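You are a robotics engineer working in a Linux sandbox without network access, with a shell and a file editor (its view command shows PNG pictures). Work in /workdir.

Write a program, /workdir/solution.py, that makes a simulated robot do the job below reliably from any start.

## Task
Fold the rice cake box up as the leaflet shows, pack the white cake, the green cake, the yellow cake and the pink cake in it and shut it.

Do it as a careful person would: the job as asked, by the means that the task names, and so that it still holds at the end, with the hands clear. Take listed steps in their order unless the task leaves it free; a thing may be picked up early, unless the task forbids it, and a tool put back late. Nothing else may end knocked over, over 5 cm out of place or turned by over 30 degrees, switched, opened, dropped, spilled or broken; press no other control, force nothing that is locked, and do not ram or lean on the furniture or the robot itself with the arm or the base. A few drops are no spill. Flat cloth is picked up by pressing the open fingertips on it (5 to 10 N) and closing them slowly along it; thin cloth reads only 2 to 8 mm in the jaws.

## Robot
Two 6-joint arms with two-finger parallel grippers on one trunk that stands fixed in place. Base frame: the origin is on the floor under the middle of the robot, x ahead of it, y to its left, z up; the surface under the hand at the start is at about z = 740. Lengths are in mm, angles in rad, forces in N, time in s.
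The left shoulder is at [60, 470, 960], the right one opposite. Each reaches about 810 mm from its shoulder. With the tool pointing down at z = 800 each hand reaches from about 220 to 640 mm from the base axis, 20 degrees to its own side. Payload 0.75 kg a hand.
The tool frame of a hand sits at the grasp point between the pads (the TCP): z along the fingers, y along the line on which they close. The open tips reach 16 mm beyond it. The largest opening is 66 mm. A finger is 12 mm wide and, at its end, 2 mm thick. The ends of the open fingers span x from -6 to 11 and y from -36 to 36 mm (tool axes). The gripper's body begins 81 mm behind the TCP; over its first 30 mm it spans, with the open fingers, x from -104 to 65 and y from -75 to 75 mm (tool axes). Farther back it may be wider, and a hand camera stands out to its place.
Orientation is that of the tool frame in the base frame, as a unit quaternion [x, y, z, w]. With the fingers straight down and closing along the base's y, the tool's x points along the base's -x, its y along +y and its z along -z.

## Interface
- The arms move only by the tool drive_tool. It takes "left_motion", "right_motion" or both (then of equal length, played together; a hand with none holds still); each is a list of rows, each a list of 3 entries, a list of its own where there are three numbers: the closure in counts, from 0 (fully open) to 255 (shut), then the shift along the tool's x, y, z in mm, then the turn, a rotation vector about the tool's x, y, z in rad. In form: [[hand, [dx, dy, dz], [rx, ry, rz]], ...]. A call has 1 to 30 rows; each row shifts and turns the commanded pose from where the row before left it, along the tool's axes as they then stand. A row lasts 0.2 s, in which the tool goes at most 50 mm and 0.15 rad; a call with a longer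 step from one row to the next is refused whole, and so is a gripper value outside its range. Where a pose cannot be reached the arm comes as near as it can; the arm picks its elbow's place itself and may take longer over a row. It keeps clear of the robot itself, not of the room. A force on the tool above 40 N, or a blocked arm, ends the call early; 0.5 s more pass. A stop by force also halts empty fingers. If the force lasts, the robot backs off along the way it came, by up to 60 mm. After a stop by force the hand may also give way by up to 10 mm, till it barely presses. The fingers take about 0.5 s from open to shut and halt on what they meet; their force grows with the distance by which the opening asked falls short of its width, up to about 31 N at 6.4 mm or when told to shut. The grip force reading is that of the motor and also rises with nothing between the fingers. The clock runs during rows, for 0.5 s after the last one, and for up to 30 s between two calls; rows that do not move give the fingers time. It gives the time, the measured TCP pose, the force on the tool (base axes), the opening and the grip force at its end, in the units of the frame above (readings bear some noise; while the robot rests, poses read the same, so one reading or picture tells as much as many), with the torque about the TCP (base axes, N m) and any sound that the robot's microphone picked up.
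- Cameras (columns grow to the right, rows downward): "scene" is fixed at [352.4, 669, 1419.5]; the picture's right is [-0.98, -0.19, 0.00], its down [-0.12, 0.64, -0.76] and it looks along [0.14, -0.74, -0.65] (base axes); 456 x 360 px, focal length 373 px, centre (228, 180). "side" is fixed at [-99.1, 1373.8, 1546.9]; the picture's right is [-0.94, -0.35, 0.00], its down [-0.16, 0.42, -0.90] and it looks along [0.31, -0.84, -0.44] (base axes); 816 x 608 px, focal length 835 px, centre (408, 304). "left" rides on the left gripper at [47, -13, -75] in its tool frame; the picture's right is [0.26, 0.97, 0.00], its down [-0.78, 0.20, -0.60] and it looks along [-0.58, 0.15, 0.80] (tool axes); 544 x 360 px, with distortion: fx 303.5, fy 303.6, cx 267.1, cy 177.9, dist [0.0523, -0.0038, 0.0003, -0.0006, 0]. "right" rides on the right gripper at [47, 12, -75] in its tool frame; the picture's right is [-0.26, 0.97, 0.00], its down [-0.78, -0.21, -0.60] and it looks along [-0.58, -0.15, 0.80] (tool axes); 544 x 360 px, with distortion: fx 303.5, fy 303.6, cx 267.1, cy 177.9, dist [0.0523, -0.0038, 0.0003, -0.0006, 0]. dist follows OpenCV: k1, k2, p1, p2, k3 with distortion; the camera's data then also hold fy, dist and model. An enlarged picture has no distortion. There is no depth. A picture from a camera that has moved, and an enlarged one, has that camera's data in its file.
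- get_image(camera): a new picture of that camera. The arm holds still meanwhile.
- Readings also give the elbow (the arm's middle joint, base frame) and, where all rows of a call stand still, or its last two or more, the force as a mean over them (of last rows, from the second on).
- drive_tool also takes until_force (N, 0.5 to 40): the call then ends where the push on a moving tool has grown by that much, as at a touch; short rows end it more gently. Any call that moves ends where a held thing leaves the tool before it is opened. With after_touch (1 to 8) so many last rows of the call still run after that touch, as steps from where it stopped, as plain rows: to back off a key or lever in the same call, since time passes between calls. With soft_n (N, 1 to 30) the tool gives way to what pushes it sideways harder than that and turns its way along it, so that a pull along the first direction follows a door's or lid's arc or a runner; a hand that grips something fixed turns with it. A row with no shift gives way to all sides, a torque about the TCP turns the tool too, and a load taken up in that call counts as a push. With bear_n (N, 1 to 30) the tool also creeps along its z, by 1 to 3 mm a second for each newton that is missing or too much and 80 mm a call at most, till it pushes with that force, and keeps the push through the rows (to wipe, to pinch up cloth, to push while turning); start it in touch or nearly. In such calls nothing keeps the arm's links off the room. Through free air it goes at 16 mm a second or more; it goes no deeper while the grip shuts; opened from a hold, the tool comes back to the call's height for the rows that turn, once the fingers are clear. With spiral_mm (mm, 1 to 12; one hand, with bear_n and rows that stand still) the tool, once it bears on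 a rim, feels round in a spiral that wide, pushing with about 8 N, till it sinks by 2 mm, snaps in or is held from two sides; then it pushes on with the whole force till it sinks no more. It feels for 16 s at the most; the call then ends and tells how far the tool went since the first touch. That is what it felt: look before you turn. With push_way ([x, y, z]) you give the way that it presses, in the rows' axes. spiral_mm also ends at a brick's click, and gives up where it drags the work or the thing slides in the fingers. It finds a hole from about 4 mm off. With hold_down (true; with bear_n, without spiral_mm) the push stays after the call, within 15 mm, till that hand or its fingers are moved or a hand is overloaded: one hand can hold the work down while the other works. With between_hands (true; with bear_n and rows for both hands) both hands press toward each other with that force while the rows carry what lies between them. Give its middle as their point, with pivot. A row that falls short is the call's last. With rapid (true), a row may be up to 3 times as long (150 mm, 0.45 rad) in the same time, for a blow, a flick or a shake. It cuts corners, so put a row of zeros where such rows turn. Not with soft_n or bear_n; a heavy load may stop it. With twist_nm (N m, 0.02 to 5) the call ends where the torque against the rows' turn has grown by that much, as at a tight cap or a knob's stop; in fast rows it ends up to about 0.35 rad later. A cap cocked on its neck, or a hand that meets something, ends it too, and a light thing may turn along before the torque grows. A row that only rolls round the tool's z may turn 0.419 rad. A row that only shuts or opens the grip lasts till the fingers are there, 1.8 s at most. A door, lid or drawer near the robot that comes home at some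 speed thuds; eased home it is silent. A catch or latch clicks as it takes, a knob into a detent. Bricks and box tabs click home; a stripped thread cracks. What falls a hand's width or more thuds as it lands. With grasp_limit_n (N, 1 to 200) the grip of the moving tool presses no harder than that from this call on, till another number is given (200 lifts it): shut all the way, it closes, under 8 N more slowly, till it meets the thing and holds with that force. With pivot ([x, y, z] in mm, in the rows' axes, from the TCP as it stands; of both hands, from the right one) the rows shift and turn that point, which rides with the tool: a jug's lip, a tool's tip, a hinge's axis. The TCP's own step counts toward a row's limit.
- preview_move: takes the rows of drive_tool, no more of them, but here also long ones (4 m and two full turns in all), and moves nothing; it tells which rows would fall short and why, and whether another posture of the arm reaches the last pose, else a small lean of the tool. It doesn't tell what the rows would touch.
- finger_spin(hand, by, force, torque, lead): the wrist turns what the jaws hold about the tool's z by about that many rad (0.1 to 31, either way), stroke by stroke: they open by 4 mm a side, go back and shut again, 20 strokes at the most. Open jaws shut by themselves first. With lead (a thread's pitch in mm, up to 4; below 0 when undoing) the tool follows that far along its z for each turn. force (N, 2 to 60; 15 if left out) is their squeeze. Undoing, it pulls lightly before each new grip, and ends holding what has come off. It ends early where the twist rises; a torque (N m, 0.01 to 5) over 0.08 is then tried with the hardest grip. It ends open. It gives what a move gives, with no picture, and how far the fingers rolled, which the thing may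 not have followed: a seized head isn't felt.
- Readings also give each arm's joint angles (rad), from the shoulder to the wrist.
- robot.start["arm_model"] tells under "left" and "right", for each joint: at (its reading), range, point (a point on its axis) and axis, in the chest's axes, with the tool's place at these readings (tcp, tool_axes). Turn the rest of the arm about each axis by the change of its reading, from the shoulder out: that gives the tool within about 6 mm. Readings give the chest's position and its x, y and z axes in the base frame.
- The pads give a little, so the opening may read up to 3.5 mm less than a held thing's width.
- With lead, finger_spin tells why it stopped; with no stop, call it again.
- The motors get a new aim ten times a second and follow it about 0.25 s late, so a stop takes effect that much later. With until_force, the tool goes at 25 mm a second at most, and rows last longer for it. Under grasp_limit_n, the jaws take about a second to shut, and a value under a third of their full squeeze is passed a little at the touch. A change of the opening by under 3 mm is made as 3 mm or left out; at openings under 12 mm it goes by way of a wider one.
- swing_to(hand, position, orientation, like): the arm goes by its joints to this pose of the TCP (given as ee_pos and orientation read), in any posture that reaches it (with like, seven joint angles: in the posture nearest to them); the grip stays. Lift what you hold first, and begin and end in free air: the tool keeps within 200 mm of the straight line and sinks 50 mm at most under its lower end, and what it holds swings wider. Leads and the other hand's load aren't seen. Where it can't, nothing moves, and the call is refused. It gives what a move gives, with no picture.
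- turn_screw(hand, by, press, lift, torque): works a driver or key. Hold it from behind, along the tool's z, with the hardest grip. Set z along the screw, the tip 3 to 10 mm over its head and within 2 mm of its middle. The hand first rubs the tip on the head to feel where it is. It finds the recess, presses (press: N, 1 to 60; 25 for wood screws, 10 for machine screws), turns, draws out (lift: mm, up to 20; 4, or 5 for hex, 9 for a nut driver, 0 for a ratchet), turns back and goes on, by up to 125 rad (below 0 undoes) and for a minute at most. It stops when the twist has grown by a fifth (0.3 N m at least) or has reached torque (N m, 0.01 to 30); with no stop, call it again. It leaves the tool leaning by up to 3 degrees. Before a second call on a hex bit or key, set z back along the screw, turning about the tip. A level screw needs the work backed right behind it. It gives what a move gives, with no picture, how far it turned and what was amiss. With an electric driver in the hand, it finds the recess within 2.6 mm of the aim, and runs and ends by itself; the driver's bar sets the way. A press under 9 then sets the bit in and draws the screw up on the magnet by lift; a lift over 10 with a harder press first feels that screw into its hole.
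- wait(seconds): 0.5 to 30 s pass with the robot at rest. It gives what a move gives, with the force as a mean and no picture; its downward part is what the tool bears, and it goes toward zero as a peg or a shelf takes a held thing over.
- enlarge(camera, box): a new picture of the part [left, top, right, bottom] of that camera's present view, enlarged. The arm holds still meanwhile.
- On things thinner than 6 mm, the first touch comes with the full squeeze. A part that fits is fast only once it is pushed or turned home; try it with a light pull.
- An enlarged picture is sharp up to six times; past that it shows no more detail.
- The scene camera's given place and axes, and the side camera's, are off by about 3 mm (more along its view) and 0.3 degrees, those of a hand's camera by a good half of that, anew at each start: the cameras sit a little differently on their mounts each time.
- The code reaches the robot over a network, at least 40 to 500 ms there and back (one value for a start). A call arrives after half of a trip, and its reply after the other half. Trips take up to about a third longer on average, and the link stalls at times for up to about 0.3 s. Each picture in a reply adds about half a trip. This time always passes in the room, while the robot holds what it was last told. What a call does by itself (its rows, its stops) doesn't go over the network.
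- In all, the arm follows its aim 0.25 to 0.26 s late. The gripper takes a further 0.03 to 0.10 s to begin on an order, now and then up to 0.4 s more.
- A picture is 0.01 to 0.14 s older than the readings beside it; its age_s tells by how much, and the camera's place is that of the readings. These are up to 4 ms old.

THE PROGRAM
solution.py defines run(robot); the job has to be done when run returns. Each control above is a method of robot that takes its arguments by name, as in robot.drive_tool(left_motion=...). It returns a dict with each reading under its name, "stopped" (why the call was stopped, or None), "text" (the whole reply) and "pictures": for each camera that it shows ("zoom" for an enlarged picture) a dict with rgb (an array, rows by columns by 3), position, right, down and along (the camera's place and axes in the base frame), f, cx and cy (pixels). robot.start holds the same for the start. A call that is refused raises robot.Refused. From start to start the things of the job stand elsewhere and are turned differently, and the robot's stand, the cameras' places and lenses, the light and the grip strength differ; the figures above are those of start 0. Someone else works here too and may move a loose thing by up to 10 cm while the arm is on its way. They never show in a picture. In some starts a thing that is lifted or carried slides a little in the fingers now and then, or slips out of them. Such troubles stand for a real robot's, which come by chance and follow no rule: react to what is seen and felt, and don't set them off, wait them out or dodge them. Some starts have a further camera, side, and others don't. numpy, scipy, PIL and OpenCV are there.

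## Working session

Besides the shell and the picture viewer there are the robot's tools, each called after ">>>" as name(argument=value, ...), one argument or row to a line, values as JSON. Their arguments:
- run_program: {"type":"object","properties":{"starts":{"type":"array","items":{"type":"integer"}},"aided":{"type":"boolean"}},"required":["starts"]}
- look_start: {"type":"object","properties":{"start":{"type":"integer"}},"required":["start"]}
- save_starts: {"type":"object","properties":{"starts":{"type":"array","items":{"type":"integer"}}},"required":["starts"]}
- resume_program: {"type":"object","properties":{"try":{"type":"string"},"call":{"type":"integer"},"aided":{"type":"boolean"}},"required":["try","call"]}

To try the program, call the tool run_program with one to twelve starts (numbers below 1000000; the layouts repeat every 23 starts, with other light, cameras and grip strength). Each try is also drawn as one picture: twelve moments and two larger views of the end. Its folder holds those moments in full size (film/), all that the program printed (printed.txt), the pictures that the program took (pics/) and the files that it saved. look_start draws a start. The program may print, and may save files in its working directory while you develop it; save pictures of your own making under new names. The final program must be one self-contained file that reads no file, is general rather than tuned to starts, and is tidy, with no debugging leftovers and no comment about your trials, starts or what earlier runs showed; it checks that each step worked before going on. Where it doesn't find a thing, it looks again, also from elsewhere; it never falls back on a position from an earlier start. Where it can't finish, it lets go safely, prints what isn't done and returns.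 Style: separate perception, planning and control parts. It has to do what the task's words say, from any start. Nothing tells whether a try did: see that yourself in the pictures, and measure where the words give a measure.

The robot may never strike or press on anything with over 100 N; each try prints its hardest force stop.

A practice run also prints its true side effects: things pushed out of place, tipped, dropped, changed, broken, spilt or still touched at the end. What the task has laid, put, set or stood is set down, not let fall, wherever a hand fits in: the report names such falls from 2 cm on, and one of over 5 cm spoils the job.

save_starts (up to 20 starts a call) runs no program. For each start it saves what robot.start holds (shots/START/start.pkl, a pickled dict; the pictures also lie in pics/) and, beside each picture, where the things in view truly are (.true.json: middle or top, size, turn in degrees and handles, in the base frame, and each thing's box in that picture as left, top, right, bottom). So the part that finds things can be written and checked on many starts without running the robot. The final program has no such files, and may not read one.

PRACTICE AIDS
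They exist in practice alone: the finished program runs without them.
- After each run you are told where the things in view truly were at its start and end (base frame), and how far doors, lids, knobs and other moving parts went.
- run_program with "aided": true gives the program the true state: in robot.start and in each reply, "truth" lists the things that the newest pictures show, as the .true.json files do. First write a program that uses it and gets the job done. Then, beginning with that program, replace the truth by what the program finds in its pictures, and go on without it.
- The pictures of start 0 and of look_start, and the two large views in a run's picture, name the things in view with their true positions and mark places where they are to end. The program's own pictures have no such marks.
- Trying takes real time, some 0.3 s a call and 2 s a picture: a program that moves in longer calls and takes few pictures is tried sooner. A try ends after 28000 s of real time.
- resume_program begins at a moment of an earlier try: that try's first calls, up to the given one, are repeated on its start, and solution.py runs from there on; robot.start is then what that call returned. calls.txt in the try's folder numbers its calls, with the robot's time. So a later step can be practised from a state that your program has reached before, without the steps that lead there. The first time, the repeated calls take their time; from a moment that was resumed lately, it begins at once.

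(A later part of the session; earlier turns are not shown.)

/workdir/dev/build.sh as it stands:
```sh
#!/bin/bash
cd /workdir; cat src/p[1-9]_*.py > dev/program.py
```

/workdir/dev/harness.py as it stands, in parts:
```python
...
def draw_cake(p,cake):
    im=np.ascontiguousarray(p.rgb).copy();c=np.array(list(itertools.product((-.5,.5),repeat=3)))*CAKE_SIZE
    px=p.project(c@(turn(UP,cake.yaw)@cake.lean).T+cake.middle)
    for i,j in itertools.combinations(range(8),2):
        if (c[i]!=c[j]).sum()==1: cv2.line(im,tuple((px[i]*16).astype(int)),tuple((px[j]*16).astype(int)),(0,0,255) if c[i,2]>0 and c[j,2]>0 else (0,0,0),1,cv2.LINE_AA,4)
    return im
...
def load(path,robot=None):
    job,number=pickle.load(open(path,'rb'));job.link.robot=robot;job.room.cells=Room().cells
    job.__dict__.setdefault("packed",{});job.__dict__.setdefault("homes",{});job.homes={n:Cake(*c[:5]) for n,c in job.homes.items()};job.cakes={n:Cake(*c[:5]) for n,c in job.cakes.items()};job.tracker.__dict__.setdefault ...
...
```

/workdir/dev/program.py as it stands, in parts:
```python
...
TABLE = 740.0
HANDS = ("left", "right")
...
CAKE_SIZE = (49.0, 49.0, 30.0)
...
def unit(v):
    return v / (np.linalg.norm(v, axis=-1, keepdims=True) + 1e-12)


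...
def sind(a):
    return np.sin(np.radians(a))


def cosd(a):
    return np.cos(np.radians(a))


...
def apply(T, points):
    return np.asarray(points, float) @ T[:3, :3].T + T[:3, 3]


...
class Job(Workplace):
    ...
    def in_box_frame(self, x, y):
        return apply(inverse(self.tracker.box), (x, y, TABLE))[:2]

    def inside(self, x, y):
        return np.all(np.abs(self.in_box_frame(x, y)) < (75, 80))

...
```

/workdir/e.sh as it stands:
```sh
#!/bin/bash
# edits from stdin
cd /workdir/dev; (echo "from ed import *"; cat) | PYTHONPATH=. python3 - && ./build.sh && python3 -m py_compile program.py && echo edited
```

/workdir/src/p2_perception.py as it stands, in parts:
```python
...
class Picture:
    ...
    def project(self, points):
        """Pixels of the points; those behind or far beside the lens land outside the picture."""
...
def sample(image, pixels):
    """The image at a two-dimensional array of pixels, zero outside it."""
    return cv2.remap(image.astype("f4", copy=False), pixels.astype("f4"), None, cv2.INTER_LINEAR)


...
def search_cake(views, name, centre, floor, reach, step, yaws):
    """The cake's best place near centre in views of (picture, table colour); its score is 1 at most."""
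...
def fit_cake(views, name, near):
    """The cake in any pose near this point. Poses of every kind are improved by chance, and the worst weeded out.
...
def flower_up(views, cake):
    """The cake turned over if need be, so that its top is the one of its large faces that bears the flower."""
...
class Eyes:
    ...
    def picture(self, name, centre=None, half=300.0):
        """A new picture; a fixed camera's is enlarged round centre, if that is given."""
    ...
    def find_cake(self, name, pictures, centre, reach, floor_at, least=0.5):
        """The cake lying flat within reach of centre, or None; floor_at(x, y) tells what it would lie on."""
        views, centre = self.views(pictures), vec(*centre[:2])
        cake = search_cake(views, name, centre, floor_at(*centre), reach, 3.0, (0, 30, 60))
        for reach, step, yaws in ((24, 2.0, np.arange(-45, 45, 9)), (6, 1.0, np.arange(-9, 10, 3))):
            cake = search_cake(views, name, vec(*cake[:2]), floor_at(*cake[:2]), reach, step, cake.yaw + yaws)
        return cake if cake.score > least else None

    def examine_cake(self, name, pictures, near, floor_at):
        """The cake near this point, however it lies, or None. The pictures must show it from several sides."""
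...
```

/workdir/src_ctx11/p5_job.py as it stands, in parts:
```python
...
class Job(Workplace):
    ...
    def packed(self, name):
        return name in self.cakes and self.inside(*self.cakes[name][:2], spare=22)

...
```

```bash
cd /workdir; grep -n "^class CakeMatcher" src/p2_perception.py; sed -n "$(grep -n '^class Cake(' src/p2_perception.py | cut -d: -f1),488p" src/p2_perception.py; grep -n "def holds" -A6 src/p4_control.py; grep -n "def righting" -B2 -A50 src/p3_planning.py
```

```text
412:class CakeMatcher:
class Cake(namedtuple("Cake", "x y yaw floor score askew lean", defaults=(False, np.eye(3)))):
    """A cake. Its frame is level; where the cake lies askew, lean is how it is turned in that frame."""

    @property
    def frame(self):
        return frame(turn(UP, self.yaw), (self.x, self.y, self.floor))

    @property
    def middle(self):
        return vec(self.x, self.y, self.floor + CAKE_SIZE[2] / 2)


class Picture:
    """A camera picture as redness, blueness and brightness, all on a log scale."""

    def __init__(self, name, data, q=None):
        self.name, self.q = name, q
        self.focal = vec(data["f"], data.get("fy", data["f"]))
        self.centre = vec(data["cx"], data["cy"]) - 0.5
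        self.distortion = data.get("dist", np.zeros(5))
        R = np.column_stack([data["right"], data["down"], data["along"]])
        self.nominal = self.pose = frame(Rotation.from_matrix(R).as_matrix(), data["position"])
        rgb = cv2.GaussianBlur(data["rgb"].astype("f4"), (0, 0), 0.7) + 12
        self.colour = np.log(np.dstack([rgb[..., 0] / rgb[..., 1], rgb[..., 2] / rgb[..., 1], rgb.mean(axis=2)]))
        self.size = vec(*rgb.shape[1::-1])

    @property
    def eye(self):
        return self.pose[:3, 3]

    def project(self, points):
        """Pixels of the points; those behind or far beside the lens land outside the picture."""
        p = (points - self.eye) @ self.pose[:3, :3]
        depth = np.maximum(p[..., 2], 1e-3)
        x, y = np.clip(p[..., 0] / depth, -3, 3), np.clip(p[..., 1] / depth, -3, 3)
        r2 = np.minimum(x * x + y * y, 4)
        k1, k2, p1, p2, _ = self.distortion
        gain = 1 + k1 * r2 + k2 * r2 * r2
        return self.centre + self.focal * np.stack([x * gain + 2 * p1 * x * y + p2 * (r2 + 2 * x * x),
                                                    y * gain + p1 * (r2 + 2 * y * y) + 2 * p2 * x * y], axis=-1)

    def covers(self, pixels, border=4):
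        return np.all((pixels > border) & (pixels < self.size - 1 - border), axis=-1)

    def shadow(self, points, z):
        """Where the rays through the points meet the level z."""
        rays = points - self.eye
        return (self.eye + rays * ((z - self.eye[2]) / np.minimum(rays[:, 2], -1e-3))[:, None])[:, :2]

    def from_above(self, image, centre, half, step, z):
        """The image laid onto the level z, on a grid of 2 * half + 1 cells indexed by x and y."""
        x, y = np.meshgrid(*(c + step * np.arange(-half, half + 1) for c in centre[:2]), indexing="ij")
        return sample(image, self.project(np.dstack([x, y, np.full(x.shape, z)])))


def sample(image, pixels):
    """The image at a two-dimensional array of pixels, zero outside it."""
    return cv2.remap(image.astype("f4", copy=False), pixels.astype("f4"), None, cv2.INTER_LINEAR)


def block(start, size=6):
    return slice(start, start + size)


class Tracker:
    """Kalman filter over the box's pose, its hinge angles and the errors of the cameras and arms.

    It is fed with the box's edges as the pictures show them. Each arm has errors in its joint
    readings, its camera mount and its foot, and a small one that changes with the posture.
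    """

    BOX, ANGLES = block(0), block(6, 14)
    FIXED = {"scene": block(20), "side": block(26)}
    OFFSET, MOUNT, FOOT, LOCAL = ({"left": block(32 + i), "right": block(56 + i)} for i in (0, 6, 12, 18))
    LOCAL_SPREAD = vec(1.2, 1.2, 1.2, 0.005, 0.005, 0.005)

    def __init__(self, arms):
        self.arms, self.postures, self.fast = arms, {}, set()
        self.state, spread = np.zeros(80), np.full(80, 0.002)
        spread[self.BOX] = 30, 30, 0.2, 0.001, 0.001, 0.2
        for part in self.FIXED.values():
            spread[part] = 3, 3, 4, 0.005, 0.005, 0.005
        for hand in HANDS:
            spread[self.OFFSET[hand]] = 0.02, 0.015, 0.02, 0.05, 0.04, 0.05
            spread[self.MOUNT[hand]] = 1.3, 1.3, 1.3, 0.003, 0.003, 0.003
            spread[self.FOOT[hand]] = 2, 2, 2, 0.004, 0.004, 0.002
            spread[self.LOCAL[hand]] = self.LOCAL_SPREAD
        self.covariance = np.diag(spread ** 2)

    @property
    def box(self):
        x = self.state
        return frame(rotation([x[3], x[4], 0]) @ rotation([0, 0, x[5]]), x[:3] + TABLE * UP)

    @property
    def angles(self):
        return dict(zip(HINGES, np.degrees(self.state[self.ANGLES])))

    @property
    def frames(self):
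        return panel_frames(self.box, self.angles)

    def assume(self, index, value, spread):
        self.covariance[index, :] = self.covariance[:, index] = 0
        self.state[index], self.covariance[index, index] = value, spread ** 2

    def assume_place(self, place, mm, degrees):
        self.assume(0, place[0], mm)
        self.assume(1, place[1], mm)
        self.assume(5, np.radians(place[2]), np.radians(degrees))

    def assume_angle(self, name, angle, spread):
        self.assume(self.ANGLES.start + HINGES.index(name), np.radians(angle), np.radians(spread))

    def make_fast(self, guess):
        """Takes these hinges to stay as they are from now on."""
        for name, (angle, spread) in guess.items():
            self.assume_angle(name, angle, spread / 3)
        self.fast = set(guess)

    def loosen(self, mm, degrees):
        """Allows for the box having shifted and turned, and for its raised panels having given a little."""
        spread = np.zeros(len(self.state))
        spread[[0, 1, 5]] = mm, mm, np.radians(degrees)
        spread[self.ANGLES] = np.radians([1.5 * (abs(a) > 2 and name not in self.fast) for name, a in self.angles.items()])
        self.covariance += np.diag(spread ** 2)

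    def note_posture(self, hand, q):
        """Forgets the arm's posture-bound error as far as the posture has changed."""
        moved = np.linalg.norm((q - self.postures.get(hand, q)) * vec(1.5, 1.5, 1.5, 0.7, 0.7, 0.7))
        kept, part = np.exp(-moved / 0.7), self.LOCAL[hand]
        self.state[part] *= kept
        self.covariance[part, :] *= kept
        self.covariance[:, part] *= kept
        self.covariance[part, part] += np.diag(self.LOCAL_SPREAD ** 2 * (1 - kept ** 2))
        self.postures[hand] = q

    def foot(self, hand):
        x = self.state[self.FOOT[hand]]
        return frame(np.eye(3), x[:3]) @ about(rotation(x[3:]), self.arms[hand].shoulder)

    def tool(self, hand, q):
        """Where the tool truly is at these joint readings."""
        offset, local = self.state[self.OFFSET[hand]], self.state[self.LOCAL[hand]]
        return self.foot(hand) @ self.arms[hand].forward(q + offset) @ nudge(local)

    def readings(self, hand, tool, bend):
        """The joint readings at which the tool truly is there, or as near as it can come."""
        arm = self.arms[hand]
        T = inverse(self.foot(hand)) @ tool @ inverse(nudge(self.state[self.LOCAL[hand]]))
        q = wrap(arm.solve(T[:3, 3], T[:3, :3], bend)[0] - self.state[self.OFFSET[hand]])
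        return np.clip(q, arm.limits[:, 0] + 0.02, arm.limits[:, 1] - 0.02)

    def place(self, picture):
        """Corrects the picture's camera pose; gives the camera's twist for each state entry."""
        moves, name = np.zeros((len(self.state), 6)), picture.name
        if name in self.FIXED:
            lens = self.FIXED[name]
            picture.pose = picture.nominal @ nudge(self.state[lens])
        else:
            arm, lens, tool = self.arms[name], self.MOUNT[name], self.tool(name, picture.q)
            picture.pose = tool @ inverse(arm.forward(picture.q)) @ picture.nominal @ nudge(self.state[lens])
            _, points, directions = arm.chain(picture.q + self.state[self.OFFSET[name]])
            moves[self.OFFSET[name]] = np.hstack([np.cross(points, directions), directions])
            moves[self.FOOT[name]] = twists(np.eye(3), arm.shoulder)
            moves[self.LOCAL[name]] = twists(tool[:3, :3], tool[:3, 3])
        moves[lens] = twists(picture.pose[:3, :3], picture.eye)
        return moves

    def jacobian(self, picture, frames, panel, points, normal):
        """The points' pixels, and how far each state entry moves them along the normals."""
        moves = -self.place(picture)
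        moves[self.BOX] = twists(np.eye(3), frames[0, :3, 3])
        for row, (T, name) in enumerate(zip(frames[1:], HINGES), self.ANGLES.start):
            axis = T[:3, :3] @ PANELS[name].axis
            moves[row] = np.r_[np.cross(apply(T, PANELS[name].pivot), axis), axis]
        pixels = picture.project(points)
        slope = np.stack([dot(picture.project(points + 0.1 * d) - pixels, normal) / 0.1 for d in np.eye(3)], axis=1)
        J = np.hstack([slope, np.cross(points, slope)]) @ moves.T
        J[:, self.ANGLES] *= MOVED_BY[panel]
        return pixels, J

    def match(self, picture, frames, limit):
        """Looks for each expected edge across itself; gives the finds and how many could be seen."""
        self.place(picture)
        edges = silhouette(picture.eye, frames)
        pixels = picture.project(edges.point)
        tangent = picture.project(edges.point + edges.along) - pixels
        scale = picture.focal[0] / np.maximum((edges.point - picture.eye) @ picture.pose[:3, 2], 1)
        usable = picture.covers(pixels) & (np.linalg.norm(tangent, axis=1) > 0.25 * scale)
        if usable.sum() < 5:
            return None, 0
        edges = Silhouette(*(a[usable] for a in edges))
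        pixels, tangent, scale = pixels[usable], unit(tangent[usable]), scale[usable]
        normal = tangent[:, ::-1] * vec(-1, 1)
        normal *= np.sign(dot(normal, picture.project(edges.point + edges.across) - pixels))[:, None]
        J = self.jacobian(picture, frames, edges.panel, edges.point, normal)[1]
        reach = np.clip(3 * np.sqrt(dot(J @ self.covariance, J)) + 1.5, 2.5, limit)
        offset, strength, lit = strongest_edges(picture, pixels, tangent, normal, reach, edges.on_table)
        noise = np.hypot(0.5, np.where(edges.on_table, 0.3, 1.2) * scale)
        weight = np.where(edges.on_table, 1, 0.5 if limit < 15 else 0.1)
        found = (edges.panel, edges.local, normal, pixels + normal * offset[:, None], reach, noise, weight)
        return Match(*(a[strength > 1] for a in found)), float(weight[lit].sum())

    def fit(self, pictures, rounds=7):
        """The update that these pictures would give; the filter itself is left as it was."""
        prior, prior_weight = self.state.copy(), np.linalg.inv(self.covariance)
        for limit in np.maximum(2.5, 50 * 0.55 ** np.arange(rounds)):
            frames = self.frames
            matches, seen = zip(*(self.match(picture, frames, limit) for picture in pictures))
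            for iteration in range(3):
                weight, pull, agree = prior_weight.copy(), prior_weight @ (self.state - prior), 0.0
                frames = self.frames
                for picture, m in zip(pictures, matches):
                    if m is None or len(m.panel) < 5:
                        continue
                    points = apply_each(frames[m.panel], m.local)
                    pixels, J = self.jacobian(picture, frames, m.panel, points, m.normal)
                    miss = dot(pixels - m.target, m.normal)
                    spread = np.maximum(m.noise, m.reach / 4 * 0.65 ** iteration)
                    trust = 0.5 * m.weight / (1 + (miss / spread) ** 2) ** 2 / spread ** 2
                    weight += (J.T * trust) @ J
                    pull += (J.T * trust) @ miss
                    agree += m.weight[np.abs(miss) < 1.5 * m.noise].sum()
                self.state = self.state - np.linalg.solve(weight, pull)
        covariance = np.linalg.inv(weight)
        state, self.state = self.state, prior
        return Fit(state, (covariance + covariance.T) / 2, agree, sum(seen))

    def update(self, pictures, guesses=({},)):
        """Takes in the pictures if the box is where it is expected.

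        Each guess maps hinges to an angle and its spread; the one that fits best is taken.
        """
        state, covariance = self.state, self.covariance

        def fitted(guess, moved=None):
            self.state, self.covariance = state.copy(), covariance.copy()
            if moved:
                self.assume_place((*moved.state[:2], np.degrees(moved.state[5])), 3, 1.5)
            for name, (angle, spread) in guess.items():
                self.assume_angle(name, angle, spread)
            return self.fit(pictures)

        def merit(fit):
            return fit.agree - 0.4 * fit.seen

        best = max(map(fitted, guesses), key=merit)
        if np.linalg.norm((best.state - state)[[0, 1, 5]] * (1, 1, 150)) > 9:
            best = max(best, *(fitted(guess, best) for guess in guesses), key=merit)
        good = best.agree >= max(25, 0.45 * best.seen)
        self.state, self.covariance = best[:2] if good else (state, covariance)
        for picture in pictures:
            self.place(picture)
        return good


def strongest_edges(picture, pixels, tangent, normal, reach, on_table):
    """Offset and strength of the best edge along each normal, and whether the place is lit.

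    Card is redder than the table; against other card only its brightness differs.
    """
    width = 3 if reach.max() > 6 else 2
    offsets = np.arange(-np.ceil(reach.max()) - width, np.ceil(reach.max()) + width + 0.1)
    lines = pixels[:, None] + normal[:, None] * offsets[None, :, None]
    profile = sum(sample(picture.colour, lines + tangent[:, None] * side) for side in (-2, 0, 2)) / 3
    sums = np.cumsum(np.pad(profile, ((0, 0), (1, 0), (0, 0))), axis=1)
    at = np.arange(width, len(offsets) - width)
    offsets = offsets[at]
    inner, outer = (sums[:, at] - sums[:, at - width]) / width, (sums[:, at + width + 1] - sums[:, at + 1]) / width
    lit = (inner[..., 2] > LIT) & (outer[..., 2] > LIT) & picture.covers(lines[:, at], width)
    step = inner - outer
    strength = lit * np.where(on_table[:, None], step[..., 0] / 0.05, np.abs(step[..., 2]) / 0.08)
    nearness = (1 - 0.35 * np.abs(offsets) / reach[:, None]) * (np.abs(offsets) <= reach[:, None])
    best, rows = np.argmax(np.minimum(strength, 3 + 0.1 * strength) * nearness, axis=1), np.arange(len(pixels))
    for _ in range(3):
        best = np.clip(best, 1, len(offsets) - 2)
        before, here, after = (strength[rows, best + i] for i in (-1, 0, 1))
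        peak = offsets[best] + np.clip(0.5 * (after - before) / np.maximum(2 * here - before - after, 1e-6), -1, 1)
        best = best + np.argmax([before, here + 1e-6, after], axis=0) - 1
    return peak, here, lit[:, len(offsets) // 2]


def search_box(pictures, angles, centre, reach, headings, step=4.0):
    """The place within reach of centre where the box's outline best fits the pictures."""
    size, cells = int(350 / step), int(reach / step)
    slopes = []
    for picture in pictures:
        colour = picture.from_above(picture.colour, centre, size + cells, step, TABLE)
        lit = ndimage.binary_erosion(colour[..., 2] > LIT, iterations=2)
        slope = -np.dstack(np.gradient(cv2.GaussianBlur(colour[..., 0], (0, 0), 0.8))) * lit[..., None]
        slope /= np.maximum(np.linalg.norm(slope, axis=2, keepdims=True), 0.03)
        slopes.append(cv2.GaussianBlur(slope.astype("f4"), (0, 0), 0.8))
    finds = []
    for heading in headings:
        frames, score = panel_frames(on_table(*centre[:2], heading), angles), 0
        for picture, slope in zip(pictures, slopes):
            edges = silhouette(picture.eye, frames)
            at, ahead, out = (picture.shadow(edges.point + d, TABLE) for d in (0, edges.along, edges.across))
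            normal = unit(ahead - at)[:, ::-1] * vec(-1, 1)
            normal *= np.sign(dot(normal, out - at))[:, None]
            cell = np.round((at - centre[:2]) / step).astype(int) + size
            keep = edges.on_table & np.all((cell >= 0) & (cell <= 2 * size), axis=1)
            template = np.zeros((2 * size + 1, 2 * size + 1, 2), "f4")
            np.add.at(template, tuple(cell[keep].T), normal[keep])
            score = score + cv2.matchTemplate(slope, template, cv2.TM_CCORR)
        cell = vec(*np.unravel_index(score.argmax(), score.shape))
        finds.append((score.max(), *(centre[:2] + (cell - cells) * step), heading))
    return vec(*max(finds)[1:])


def table_colour(picture, frames):
    """The colour of the table round the box, or None where too little of it shows."""
    edges = silhouette(picture.eye, frames)
    pixels = picture.project((edges.point + 15 * edges.across)[edges.on_table])
    pixels = pixels[picture.covers(pixels)].astype(int)
    colours = picture.colour[pixels[:, 1], pixels[:, 0]]
    colours = colours[colours[:, 2] > LIT + 0.4]
    return np.median(colours, axis=0) if len(colours) >= 50 else None


def bare_table(picture, table):
    """The pixels that show the table."""
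    red, blue, light = np.moveaxis(cv2.GaussianBlur(picture.colour, (0, 0), 1.0) - table, 2, 0)
    mask = ((np.abs(red) < 0.04) & (np.abs(blue) < 0.055) & (light > -0.6) & (light < 0.3)).astype("u1")
    mask = cv2.morphologyEx(mask, cv2.MORPH_OPEN, np.ones((5, 5), "u1"))
    return cv2.morphologyEx(mask, cv2.MORPH_CLOSE, np.ones((3, 3), "u1"))


def cake_evidence(picture, table, name):
    """+1 where a pixel has the colour of the cake's top, -1 where it has not, 0 where it is too dark to tell."""
    red, blue, _ = np.moveaxis(picture.colour - table, 2, 0)
    member = {
        "white": (blue > 0.02) & (red > 0.0) & (red < 0.17) & (red < 0.06 + 2 * blue),
        "green": (blue < -0.075) & (red < 0.07),
        "yellow": (red > 0.075) & (blue < -0.04 - 1.3 * red),
        "pink": (red > 0.18) & (blue > 0.05) & (red < 0.25 + 2.2 * blue),
    }[name]
    lit = picture.colour[..., 2] > (LIT + 0.4 if name == "white" else LIT)
    return np.where(member, 1.0, -1.0) * lit


def cake_template(picture, centre, yaw, top, step, size):
    """A cake as the camera sees it at the level of its top: +1 on the top, -1 round the whole cake.

    The flower and the sides, which take on the colour of what lies about, count for nothing.
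    """
    radius, flower = 4.0, 12.0

    def depth_within(levels):
        corners = np.array(list(itertools.product((-0.5, 0.5), (-0.5, 0.5), levels)))
        corners = corners * (vec(*CAKE_SIZE) - 2 * radius) - radius / 2 * UP
        points = picture.shadow(corners @ turn(UP, yaw).T + vec(*centre[:2], top), top)
        hull = cv2.convexHull(np.round(((points - centre[:2]) / step + size)[:, ::-1] * 16).clip(-1e5, 1e5).astype("i4"))
        outside = cv2.fillConvexPoly(np.ones((2 * size + 1, 2 * size + 1), "u1"), hull, 0, shift=4)
        return radius - (cv2.distanceTransform(outside, cv2.DIST_L2, 5) + 0.5 * outside) * step

    from_middle = np.hypot(*(np.indices((2 * size + 1, 2 * size + 1)) - size)) * step
    within, depth = (depth_within([0]) > 0) & (from_middle > flower), depth_within([-1.2, 0])
    around = (depth <= 0) & (depth > -10)
    return (within / max(within.sum(), 1) - around / max(around.sum(), 1)).astype("f4") / 2


def search_cake(views, name, centre, floor, reach, step, yaws):
    """The cake's best place near centre in views of (picture, table colour); its score is 1 at most."""
    size, cells, top = int(80 / step), int(reach / step), floor + CAKE_SIZE[2]
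    maps = [picture.from_above(cake_evidence(picture, table, name), centre, size + cells, step, top)
            for picture, table in views]
    finds = []
    for yaw in yaws:
        scores = np.array([
            cv2.matchTemplate(evidence, cake_template(picture, centre, yaw, top, step, size), cv2.TM_CCORR)
            for (picture, _), evidence in zip(views, maps)])
        cell = np.unravel_index(scores.sum(axis=0).argmax(), scores.shape[1:])
        each = scores[:, cell[0], cell[1]]
        finds.append((each.sum(), Cake(*(centre[:2] + (vec(*cell) - cells) * step), yaw, floor, each.max())))
    return max(finds)[1]


def cake_faces():
    """Points spread evenly over a cake's faces, and the faces' normals."""
    half, points, normals = vec(*CAKE_SIZE) / 2 - 0.7, [], []
    for axis, side in itertools.product(range(3), (-1, 1)):
        ticks = [h * (np.arange(count) * 2 + 1 - count) / count for h, count in zip(half, (5, 5, 3))]
        ticks[axis] = [side * half[axis]]
        points += itertools.product(*ticks)
        normals += [side * np.eye(3)[axis]] * (len(points) - len(normals))
    return np.array(points), np.array(normals)


def cake_edges():
    """Five points on each of a cake's rounded edges, and the normals of the two faces that meet there."""
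    half, points, normals = vec(*CAKE_SIZE) / 2 - 1.1, [], []
    for axis, one, other in itertools.product(range(3), (-1, 1), (-1, 1)):
        along, *across = np.roll(np.eye(3), -axis, axis=0)
        normals.append([one * across[0], other * across[1]])
        points.append(half * (sum(normals[-1]) + np.linspace(-0.7, 0.7, 5)[:, None] * along))
    return np.array(points), np.array(normals)


class CakeMatcher:
    """Rates poses of a cake in one view: its faces should show its colour, and its edges lie on edges."""

    FACES, EDGES = cake_faces(), cake_edges()

    def __init__(self, picture, table, name, near):
        self.picture, self.scale = picture, picture.focal[0] / np.linalg.norm(near - picture.eye)
        own, *others = (cake_evidence(picture, table, cake) for cake in sorted(CAKES, key=lambda cake: cake != name))
        self.colours = self.blurred(np.dstack([own > 0, (own < 0) & (np.max(others, axis=0) < 1)]), 2)
        down, right = np.gradient(self.blurred(picture.colour, 0.6) * self.scale, axis=(0, 1))
        xx, xy, yy = ((a * b) @ vec(4, 4, 1) for a, b in ((right, right), (right, down), (down, down)))
        self.slopes = np.dstack([xx - yy, 2 * xy]) / (xx + yy + 0.035 ** 2)[..., None]

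    def blurred(self, image, mm):
        return cv2.GaussianBlur(image.astype("f4"), (0, 0), mm * self.scale)

    def rate(self, middles, R, blur):
        eye, turned = (unit(self.picture.eye - middles)[:, None] @ R)[:, 0], R.transpose(0, 2, 1)
        points, normals = self.FACES
        pixels = self.picture.project(points @ turned + middles[:, None])
        shown, lacking = np.moveaxis(sample(self.colours, pixels), 2, 0)
        upward = np.clip(R[:, 2] @ normals.T, 0, 1)
        faces = np.maximum(eye @ normals.T, 0) * (shown - lacking * (0.1 + upward ** 2))
        points, normals = self.EDGES
        pixels = self.picture.project(points @ turned[:, None] + middles[:, None, None])
        x, y = np.moveaxis(pixels[:, :, -1] - pixels[:, :, 0], 2, 0) / self.scale
        slope = sample(self.blurred(self.slopes, blur), pixels.reshape(len(R), -1, 2)).reshape(pixels.shape).mean(axis=2)
        across = (slope[..., 0] * (y * y - x * x) - slope[..., 1] * 2 * x * y) / (np.hypot(x, y) + 1e-6)
        visible = np.clip(np.einsum("nk,eik->nei", eye, normals).max(axis=2) / 0.2, 0, 1)
        return faces.sum(axis=1) / 60 + (visible * (across - 0.25 * np.hypot(x, y))).sum(axis=1) / 200


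def fit_cake(views, name, near):
    """The cake in any pose near this point. Poses of every kind are improved by chance, and the worst weeded out.

    A view in which the cake is hidden has no say.
    """
    matchers, random = [CakeMatcher(picture, table, name, near) for picture, table in views], np.random.default_rng(0)
    R = np.array([turn(UP, yaw) @ turn(V, tilt) for tilt in range(0, 91, 15) for yaw in range(0, 360, 12)])
    middles = np.tile(near, (len(R), 1))
    for share in 0.85 ** np.arange(18):
        steps = random.normal(size=(len(R), 1600 // len(R), 6)) * share * vec(14, 14, 14, 0.15, 0.15, 0.15)
        steps *= np.linspace(0, 1, steps.shape[1])[:, None] ** 0.5
        tried = (middles[:, None] + steps[..., :3]).reshape(-1, 3)
        turned = Rotation.from_rotvec(steps[..., 3:].reshape(-1, 3)).as_matrix() @ R.repeat(steps.shape[1], axis=0)
        score = np.mean([np.maximum(matcher.rate(tried, turned, 0.8 + 3 * share), 0.15) for matcher in matchers], axis=0)
        score -= np.linalg.norm(tried - near, axis=1) > 55
        best = score.reshape(len(R), -1).argmax(axis=1) + np.arange(len(R)) * steps.shape[1]
        best = best[np.argsort(-score[best])[:int(210 * min(1, 1.6 * share) ** 2) + 1]]
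        middles, R = tried[best], turned[best]
    return Cake(*middles[0, :2], 0.0, middles[0, 2] - CAKE_SIZE[2] / 2, score.max(), True, R[0])


def colour_share(views, name, cake):
    """How much of what the views show of the cake has its colour."""
    points = 0.8 * CakeMatcher.FACES[0] @ cake.lean.T + cake.middle
    return np.mean([sample(cake_evidence(picture, table, name) > 0, picture.project(points)[None])
                    for picture, table in views])


def flower_up(views, cake):
    """The cake turned over if need be, so that its top is the one of its large faces that bears the flower."""
    def facing(picture, side):
        return side * cake.lean[:, 2] @ unit(picture.eye - cake.middle)

    def redness(picture, side, radii):
        rings = [(r * cosd(a), r * sind(a), side * CAKE_SIZE[2] / 2) for r in radii for a in range(0, 360, 10)]
        return sample(picture.colour[..., 0], picture.project(rings @ cake.lean.T + cake.middle)[None]).mean()

    looks = sorted(((facing(picture, side), side, redness(picture, side, (3, 5, 7, 9)) - redness(picture, side, (15, 17)))
                    for picture, _ in views for side in (1, -1)), reverse=True)[:2]
    side = np.sign(sum(facing ** 2 * side * np.clip(contrast - 0.06, -0.06, 0.1) for facing, side, contrast in looks))
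    return cake._replace(lean=cake.lean * vec(1, side or 1, side or 1))


class Room:
    """The obstacles on the table: whatever no picture shows to be clear, and the robot's stand."""
128:    def holds(self, *widths):
129-        return any(abs(self.gap - width) < 6 for width in widths)
130-
131-    def closes_on(self, *widths):
132-        """Shuts the fingers gently; tells whether something of one of these widths is between them."""
133-        self.grip(0.0, 8, grasp_limit_n=3)
134-        return self.holds(*widths)
559-        return max(plans, key=lambda plan: plan[0])[1]
560-
561:    def righting(self, hand, cake, home):
562-        """The best way for this hand to take the cake as it lies and to set it down at home, turned up.
563-
564-        Tilted by 40 degrees or less, it settles upright. Else it goes onto its side for now, its top towards the arm.
565-        """
566-        pitches, outward = range(-48, 49, 12), unit(home.middle - self.tracker.arms[hand].shoulder) @ home.frame[:3, :3]
567-        takes = [self.choose([Pick(hand, side * across, pitch, width)], cake.frame)
568-                 for across, width in zip(cake.lean.T, CAKE_SIZE) if abs(across[2]) < 0.6
569-                 for side in (1, -1) for pitch in pitches]
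570-        puts = [self.choose([Pick(hand, turn(UP, yaw) @ V, pitch)], home.frame)
571-                for yaw in range(0, 360, 20) for pitch in pitches]
572-        options = []
573-        for take in takes:
574-            tips = self.room.clearance(apply(cake.frame, take.way.fingertips)).min()
575-            leans = np.array([put.way.grip.R for put in puts]) @ take.way.grip.R.T @ cake.lean
576-            tilt, rise = np.degrees(np.arccos(leans[:, 2, 2].clip(-1, 1))), (np.abs(leans[:, 2]) - UP) @ CAKE_SIZE / 2
577-            effort = np.interp(tilt, (0, 40, 60, 100, 125), (0, 6, 25, 25, 45)) + np.maximum(rise - 14, 0)
578-            effort += 8 * (tilt > 45) * (leans[:, :, 2] @ outward + 1) + 20 * abs(take.way.grip.R[2, 1])
579-            for put, more, height in zip(puts, effort, rise):
580-                spare = [min(margin, self.ENOUGH) for margin in (take.margin, put.margin, tips)]
581-                merit = 3 * sum(spare) + 3 * min(*spare, 0) - more - (abs(take.way.pitch) + abs(put.way.pitch)) / 20
582-                options.append(Righting(merit, min(spare), take.way, put.way, home._replace(floor=home.floor + height + 2)))
583-        return max(options, key=lambda option: option.merit)
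584-
585-    def free_places(self, fineness):
586-        """A grid of places round the present one, the steps that it takes to slide the box to each, and its leeway."""
587-        here = place_of(self.tracker.box)
588-        places = here + self.GRID / fineness * (np.moveaxis(np.indices((47, 47, 51)), 0, -1) - (23, 23, 25))
589-        shoulders = np.array([arm.shoulder[:2] for arm in self.tracker.arms.values()])
590-        stretch = np.linalg.norm(places[..., None, :2] - shoulders, axis=-1).min(axis=-1)
591-        balance = places[..., 0] + np.minimum(0, 80 * cosd(places[..., 2]))
592-        start = 23, 23, 25
593-        free = (stretch <= max(560, stretch[start])) & (balance >= min(250, balance[start]))
594-        low, high = self.HEADINGS if Slide.walls(self.tracker.angles) else (here[2], here[2])
595-        free &= (places[..., 2] >= min(low, here[2])) & (places[..., 2] <= max(high, here[2]))
596-        leeway = np.zeros(free.shape)
597-        for k in range(free.shape[2]):
598-            leeway[:, :, k][free[:, :, k]] = self.leeway(on_table(*places[:, :, k][free[:, :, k]].T))
599-        free &= leeway >= min(4, leeway[start] - 1)
600-        grip = np.zeros(free.shape)
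601-        grip[free] = self.margins(Slide.ways(np.eye(4)[None], self.tracker.angles), on_table(*places[free].T))
602-        free &= grip >= min(4, grip[start] - 1)
603-        steps, front = np.full(free.shape, np.inf), np.zeros(free.shape, bool)
604-        front[start] = True
605-        for count in itertools.count():
606-            steps[front] = count
607-            front = ndimage.maximum_filter(front, 3) & free & np.isinf(steps)
608-            if not front.any():
609-                return places, steps, leeway
610-
611-    def route(self, agenda, fineness):
```

```bash
cd /workdir; cat runs/08[5-9]_*/log.txt runs/09*_*/log.txt | grep gripped | sed -E 's/.*gap ([0-9.]+).*/\1/' | awk '$1>20{printf "%.0f\n",$1}' | sort -n | uniq -c; grep -H gripped runs/08[5-9]_*/log.txt runs/09*_*/log.txt | awk '{for(i=1;i<=NF;i++) if($i=="gap" && $(i+1)>50.6 && $(i+1)<58) print}' | cut -c1-150
```

```text
      1 30
      4 33
      1 34
      6 35
      3 36
      1 38
      2 40
      3 42
      1 43
    187 48
      2 49
    232 50
      5 51
      1 53
      1 55
      1 59
runs/093_start116/log.txt:657 gripped r A/B [28.6 4.1 16.2] [-22.5 4.1 15.7] gap 51.1 F [-1.5 -1.8 2.8] q [37, 42, 83, 19, 39, -51] 4.4
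runs/093_start116/log.txt:805 gripped l A/B [-27.1 -6.0 17.4] [28.3 -5.9 17.7] gap 55.4 F [-0.7 4.2 6.0] q [54, 38, 92, 6, 38, -7] 4.0
runs/095_start104/log.txt:92 gripped r A/B [-2.8 -27.0 13.2] [-0.8 23.5 9.5] gap 50.7 F [-3.2 -4.7 2.4] q [52, 52, 74, 30, 82, 48] 3.1
runs/095_start104/log.txt:94 gripped r A/B [-2.4 -28.6 60] [-0.5 21.9 56] gap 50.7 F [1.1 1.2 -4.9] q [52, 47, 74, 29, 88, 51] 3.0
runs/096_start130/log.txt:945 gripped r A/B [-24.5 -3.0 20.8] [26.2 13.5 20.4] gap 53.3 F [-5.8 -3.4 15.3] q [33, 38, 103, 72, 49, 53] 1.5
runs/097_start130/log.txt:1097 gripped r A/B [10.6 22.9 10.2] [-14.4 -21.1 14.6] gap 50.8 F [2.7 1.0 2.0] q [26, 48, 87, 38, 81, -138] 3.5
runs/097_start130/log.txt:1099 gripped r A/B [10.0 20.6 58] [-14.9 -23.4 63] gap 50.8 F [5.9 3.3 -5.3] q [26, 41, 88, 38, 86, -135] 3.2
```

```bash
cd /workdir; ./e.sh <<'E'
sub(p4,"any(abs(self.gap - width) < 6 for width in widths)","any(-6 < self.gap - width < 3 for width in widths)")
sub(p5,'''        """Looks at the cake from all sides, and at the packed ones too, as it may have struck them."""''','''        """Looks at the cake from all sides. If it is in the box, it may have struck the packed ones."""''')
sub(p5,'''        for other, place in self.packed.items():
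            seen = self.eyes.find_cake(other, above, apply(self.tracker.box, (*place, 0)), 25, self.floor_at)
            self.packed[other] = self.in_box_frame(seen.x, seen.y) if seen else place
        pictures = above + [self.eyes.picture(camera, near, 150) for camera in self.eyes.fixed]
        return self.eyes.examine_cake(name, pictures, near, self.floor_at)
''','''        pictures = above + [self.eyes.picture(camera, near, 150) for camera in self.eyes.fixed]
        cake = self.eyes.examine_cake(name, pictures, near, self.floor_at)
        if cake and self.inside(cake.x, cake.y):
            for other, place in self.packed.items():
                seen = self.eyes.find_cake(other, above, apply(self.tracker.box, (*place, 0)), 25, self.floor_at, least=0.6)
                self.packed[other] = self.in_box_frame(seen.x, seen.y) if seen else place
        return cake
''')
E
for s in 127 128 130 134 136; do echo == $s; grep -E "cake [a-z]+ 3 25|EXAM|RIGHT|STOP|TROUBLE" runs/097_start$s/log.txt | awk '$1>600' | cut -c1-130; done
```

```text
edited
== 127
756 EXAM white 282 175 f3 s0.66 flat err [2.0 -1.0 -0.0] t0 inbox
813 cake white 3 25 303 206 y75 f3 s0.80 err 3 -1 0 y-1 t0
815 EXAM green 362 55 f0 s0.75 flat err [2.0 -0.0 -7.0] t16 
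852 cake white 3 25 293 234 y-6 f3 s0.85 err 3 -1 0 y1 t0
854 EXAM green 298 91 f0 s0.75 flat err [3.0 -1.0 0.0] t0 
932 cake white 3 25 302 262 y-12 f3 s0.77 err 2 -2 0 y0 t0
932 cake green 3 25 286 207 y-9 f3 s0.65 err 5 -2 0 y-1 t0
934 EXAM yellow 524 118 f10 s0.97 tilt91 err [2.0 -1.0 -0.0] t90 
937 RIGHT l w49 p-12>48 m6 tilt31
969 cake white 3 25 none true [300.0, 264.0, 758.0] 168.0 t0
969 cake green 3 25 none true [281.0, 209.0, 758.0] 172.0 t0
971 EXAM yellow 466 -101 f11 s0.85 flat err [3.0 -1.0 -1.0] t0 
1040 cake white 3 25 303 262 y-12 f3 s0.85 err 1 -2 0 y1 t0
1040 cake green 3 25 288 208 y-9 f3 s0.80 err 3 1 0 y-1 t0
1040 cake yellow 3 25 370 260 y-9 f3 s0.91 err 2 1 0 y2 t0
1042 EXAM pink 363 193 f13 s0.59 tilt88 err [2.0 -0.0 0.0] t90 inbox
1045 RIGHT l w49 p0>-48 m-2 tilt40
1078 cake white 3 25 none true [302.0, 264.0, 758.0] 167.0 t0
1078 cake green 3 25 none true [285.0, 207.0, 758.0] 172.0 t0
1078 cake yellow 3 25 none true [368.0, 259.0, 758.0] 79.0 t0
1080 EXAM pink 469 -106 f11 s0.76 flat err [3.0 -2.0 -1.0] t0 
== 128
677 EXAM white 305 152 f3 s0.68 flat err [-2.0 -1.0 0.0] t0 inbox
717 cake white 3 25 306 151 y72 f3 s0.90 err -1 -2 0 y3 t0
719 EXAM green 333 71 f13 s0.65 tilt89 err [-1.0 -2.0 1.0] t90 inbox
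722 RIGHT l w49 p48>-36 m6 tilt5
756 cake white 3 25 none true [307.0, 153.0, 758.0] -110.0 t0
758 EXAM green 439 -116 f12 s0.76 flat err [-1.0 -1.0 0.0] t0 
818 cake white 3 25 306 150 y66 f3 s0.88 err -1 -3 0 y-3 t0
818 cake green 3 25 none true [282.0, 97.0, 758.0] -18.0 t0
820 EXAM yellow 438 10 f0 s0.87 flat err [-2.0 -1.0 0.0] t0 
884 cake white 3 25 306 151 y69 f3 s0.92 err -2 -2 0 y0 t0
884 cake green 3 25 281 95 y72 f3 s0.92 err -2 -2 0 y0 t0
884 cake yellow 3 25 372 131 y69 f3 s0.97 err -2 -3 0 y-2 t0
886 EXAM pink 397 -17 f0 s0.68 flat err [-1.0 -2.0 0.0] t0 
== 130
725 EXAM white 347 113 f3 s0.69 tilt179 err [-4.0 -1.0 -0.0] t180 inbox
726 RIGHT r w49 p24>-48 m6 tilt108
760 EXAM white 341 -165 f21 s0.59 tilt89 err [-2.0 -1.0 -1.0] t90 
761 RIGHT r w49 p-48>36 m6 tilt5
794 EXAM white 337 -184 f11 s0.76 flat err [-3.0 -1.0 -1.0] t0 
851 cake white 3 25 297 161 y-15 f3 s0.87 err -3 -2 0 y-2 t0
853 EXAM green 363 -7 f6 s0.76 tilt18 err [-3.0 -1.0 -1.0] t18 
854 RIGHT r w49 p0>12 m6 tilt6
884 cake white 3 25 none true [300.0, 163.0, 758.0] -103.0 t0
886 EXAM green 339 -187 f11 s0.81 flat err [-3.0 -1.0 -1.0] t0 
948 cake white 3 25 297 161 y-12 f3 s0.83 err -3 -2 0 y1 t0
948 cake green 3 25 279 99 y75 f3 s0.95 err -3 0 0 y0 t0
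950 EXAM yellow 405 -24 f8 s1.04 tilt164 err [-4.0 -1.0 0.0] t163 
952 RIGHT r w49 p36>-36 m6 tilt93
983 cake white 3 25 none true [300.0, 163.0, 758.0] -103.0 t0
983 cake green 3 25 none true [282.0, 99.0, 758.0] -105.0 t0
985 EXAM yellow 342 -186 f20 s0.76 tilt91 err [-3.0 -0.0 -1.0] t90 
986 RIGHT r w49 p-36>48 m6 tilt7
1018 cake white 3 25 none true [300.0, 163.0, 758.0] -103.0 t0
1018 cake green 3 25 none true [282.0, 99.0, 758.0] -105.0 t0
1020 EXAM yellow 340 -185 f12 s0.97 tilt177 err [-3.0 -1.0 -0.0] t180 
1022 RIGHT r w49 p48>-36 m6 tilt94
1054 cake white 3 25 none true [300.0, 163.0, 758.0] -103.0 t0
1054 cake green 3 25 none true [282.0, 99.0, 758.0] -105.0 t0
1056 EXAM yellow 345 -181 f22 s0.77 tilt91 err [-3.0 -1.0 -0.0] t90 
1057 RIGHT r w49 p-36>48 m6 tilt7
1089 cake white 3 25 none true [300.0, 163.0, 758.0] -103.0 t0
1089 cake green 3 25 none true [282.0, 99.0, 758.0] -105.0 t0
1091 EXAM yellow 342 -185 f13 s0.97 tilt173 err [-2.0 -1.0 1.0] t180 
1093 RIGHT r w49 p48>-36 m6 tilt92
1125 cake white 3 25 none true [300.0, 163.0, 758.0] -103.0 t0
1125 cake green 3 25 none true [282.0, 99.0, 758.0] -105.0 t0
1127 EXAM yellow 341 -183 f20 s0.77 tilt91 err [-4.0 -0.0 -1.0] t90 
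1128 RIGHT r w49 p-36>48 m6 tilt7
1160 cake white 3 25 none true [300.0, 163.0, 758.0] -103.0 t0
1160 cake green 3 25 none true [282.0, 99.0, 758.0] -105.0 t0
1162 EXAM yellow 343 -179 f13 s0.98 tilt177 err [-3.0 -1.0 1.0] t180 
1164 RIGHT r w49 p48>-36 m6 tilt94
1195 cake white 3 25 none true [300.0, 163.0, 758.0] -103.0 t0
1195 cake green 3 25 none true [282.0, 99.0, 758.0] -105.0 t0
1197 EXAM yellow 340 -185 f21 s0.77 tilt91 err [-4.0 -0.0 -1.0] t90 
1198 RIGHT r w49 p-36>48 m6 tilt7
1209 TROUBLE the yellow cake does not get into the box
1233 cake white 3 25 none true [300.0, 163.0, 758.0] -103.0 t0
1233 cake green 3 25 none true [282.0, 99.0, 758.0] -105.0 t0
1235 EXAM yellow 339 -187 f12 s0.97 tilt176 err [-3.0 -0.0 0.0] t180 
1236 RIGHT r w49 p-48>36 m6 tilt92
1267 cake white 3 25 none true [300.0, 163.0, 758.0] -103.0 t0
1267 cake green 3 25 none true [282.0, 99.0, 758.0] -105.0 t0
1269 EXAM yellow 340 -179 f23 s0.73 tilt89 err [-3.0 -1.0 1.0] t90 
1270 RIGHT r w49 p-48>36 m6 tilt5
1301 cake white 3 25 none true [300.0, 163.0, 758.0] -103.0 t0
1301 cake green 3 25 none true [282.0, 99.0, 758.0] -105.0 t0
1303 EXAM yellow 336 -186 f12 s0.98 flat err [-2.0 -1.0 0.0] t0 
1362 cake white 3 25 297 162 y-12 f3 s0.84 err -3 -1 0 y1 t0
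1362 cake green 3 25 280 99 y78 f3 s0.56 err -2 0 0 y3 t0
1362 cake yellow 3 25 363 148 y75 f3 s0.96 err -3 -1 0 y0 t0
1364 EXAM pink 417 19 f0 s0.82 flat err [-3.0 -1.0 0.0] t0 
== 134
710 EXAM white none true [340.0, 111.0, 768.0] t90 near[348 -160 767] 
724 EXAM white none true [340.0, 111.0, 768.0] t90 near[278 -112 755] 
738 EXAM white 340 111 f14 s0.55 tilt89 err [-0.0 -0.0 1.0] t90 inbox
741 RIGHT l w49 p48>-36 m6 tilt5
776 EXAM white 369 -112 f12 s0.78 flat err [0.0 -1.0 0.0] t0 
839 cake white 3 25 327 201 y72 f3 s0.87 err 1 -1 0 y0 t0
841 EXAM green 324 117 f3 s0.64 flat err [0.0 0.0 0.0] t0 inbox
843 RIGHT l w49 p-24>-24 m6 tilt0
875 cake white 3 25 none true [326.0, 202.0, 758.0] 72.0 t0
877 EXAM green 367 -116 f12 s0.87 flat err [-0.0 -0.0 -0.0] t0 
963 cake white 3 25 327 166 y54 f3 s0.81 err -0 -0 0 y0 t0
963 cake green 3 25 293 115 y54 f3 s0.80 err 0 1 0 y0 t0
965 EXAM yellow 387 97 f13 s0.59 tilt91 err [-1.0 2.0 -0.0] t90 inbox
967 RIGHT l w49 p24>-36 m6 tilt31
999 cake white 3 25 none true [327.0, 166.0, 758.0] 54.0 t0
999 cake green 3 25 none true [293.0, 114.0, 758.0] -126.0 t0
1001 EXAM yellow 370 -121 f12 s0.99 flat err [1.0 -0.0 0.0] t0 
1065 cake white 3 25 328 164 y51 f3 s0.87 err 1 -2 0 y-3 t0
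1065 cake green 3 25 293 114 y54 f3 s0.89 err 0 0 0 y0 t0
1065 cake yellow 3 25 383 127 y54 f3 s0.97 err 0 -0 0 y0 t0
1067 EXAM pink 398 -11 f0 s0.82 flat err [1.0 -0.0 0.0] t0 
== 136
648 EXAM white 305 141 f3 s0.71 flat err [1.0 -1.0 -0.0] t0 inbox
649 RIGHT r w49 p24>24 m6 tilt0
683 EXAM white 388 -230 f12 s0.77 flat err [0.0 -1.0 0.0] t0 
741 cake white 3 25 285 149 y15 f3 s0.51 err 8 -26 0 y18 t0
743 EXAM green 306 -68 f7 s0.85 tilt165 err [0.0 0.0 -1.0] t166 
744 RIGHT r w49 p-36>36 m6 tilt96
777 cake white 3 25 none true [277.0, 175.0, 758.0] -3.0 t0
779 EXAM green 394 -229 f21 s0.72 tilt92 err [-0.0 -0.0 -0.0] t90 
781 RIGHT r w49 p48>-36 m6 tilt8
813 cake white 3 25 none true [277.0, 175.0, 758.0] -3.0 t0
815 EXAM green 463 -176 f12 s0.79 flat err [-0.0 -1.0 0.0] t0 
878 cake white 3 25 279 172 y-6 f3 s0.74 err 2 -3 0 y-3 t0
878 cake green 3 25 268 107 y-3 f3 s0.65 err 2 -1 0 y2 t0
880 EXAM yellow 347 6 f9 s0.73 tilt87 err [1.0 -1.0 0.0] t90 
881 RIGHT r w49 p-48>36 m6 tilt3
912 cake white 3 25 none true [277.0, 175.0, 758.0] -3.0 t0
912 cake green 3 25 none true [266.0, 108.0, 758.0] 175.0 t0
914 EXAM yellow 388 -228 f12 s0.90 flat err [-0.0 -0.0 0.0] t0 
987 cake white 3 25 301 151 y-12 f3 s0.68 err 1 -2 0 y-3 t0
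987 cake green 3 25 285 90 y-12 f3 s0.54 err 3 -0 0 y-3 t0
987 cake yellow 3 25 368 136 y78 f3 s0.96 err 1 -0 0 y0 t0
989 EXAM pink 394 -22 f9 s0.77 tilt26 err [0.0 -1.0 0.0] t24 
991 RIGHT r w49 p-12>12 m6 tilt2
1022 cake white 3 25 none true [300.0, 153.0, 758.0] -9.0 t0
1022 cake green 3 25 none true [282.0, 90.0, 758.0] 171.0 t0
1022 cake yellow 3 25 none true [367.0, 136.0, 758.0] 78.0 t0
1024 EXAM pink 388 -232 f12 s0.80 flat err [-1.0 -0.0 0.0] t0 
```

```bash
cd /workdir; python3 - <<'E'
import sys,pickle;sys.path.insert(0,'dev')
import cv2,numpy as np
import harness
from harness import *
rows=[]
for n in (985,1056,1269):
    v,truth,frames,name,near=pickle.load(open(f'runs/097_start130/exam_{n:04d}.pkl','rb'))
    steep=[x for x in v if x[0].name in HANDS]
    c=fit_cake(v,name,search_cake(steep,name,near,TABLE+20,90,3.0,(0,30,60)).middle);c=flower_up(v,c)
    def facing(picture, side): return side * c.lean[:, 2] @ unit(picture.eye - c.middle)
    def redness(picture, side, radii):
        rings = [(r * cosd(a), r * sind(a), side * CAKE_SIZE[2] / 2) for r in radii for a in range(0, 360, 10)]
        return sample(picture.colour[..., 0], picture.project(rings @ c.lean.T + c.middle)[None]).mean()
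    print(n,c.lean[:,2].round(2),[(p.name,s,round(facing(p,s),2),round(redness(p,s,(3,5,7,9))-redness(p,s,(15,17)),2)) for p,_ in v for s in (1,-1) if facing(p,s)>0])
    ims=[]
    for p,_ in v:
        im=draw_cake(p,c) if 0 else p.rgb;x,y=p.project(c.middle);h=45*p.focal[0]/np.linalg.norm(c.middle-p.eye)
        M=np.array([[150/h,0,150-x*150/h],[0,150/h,150-y*150/h]]);ims.append(cv2.warpAffine(im,M,(300,300)))
    rows.append(np.hstack(ims))
cv2.imwrite('/tmp/m.png',np.vstack(rows)[...,::-1])
E
```

```text
985 [ 0.66  0.75 -0.02] [('right', -1, np.float64(0.2), np.float32(0.07)), ('right', -1, np.float64(0.07), np.float32(0.01)), ('right', -1, np.float64(0.02), np.float32(-0.0)), ('scene', 1, np.float64(0.33), np.float32(-0.01)), ('side', 1, np.float64(0.69), np.float32(0.07))]
1056 [ 0.58  0.81 -0.03] [('right', -1, np.float64(0.18), np.float32(0.06)), ('right', -1, np.float64(0.1), np.float32(0.01)), ('right', -1, np.float64(0.06), np.float32(-0.0)), ('scene', 1, np.float64(0.27), np.float32(-0.0)), ('side', 1, np.float64(0.74), np.float32(0.07))]
1269 [-0.35 -0.94  0.01] [('right', 1, np.float64(0.07), np.float32(-0.01)), ('right', 1, np.float64(0.1), np.float32(0.02)), ('right', 1, np.float64(0.09), np.float32(0.02)), ('scene', -1, np.float64(0.14), np.float32(0.01)), ('side', -1, np.float64(0.87), np.float32(0.06))]
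```

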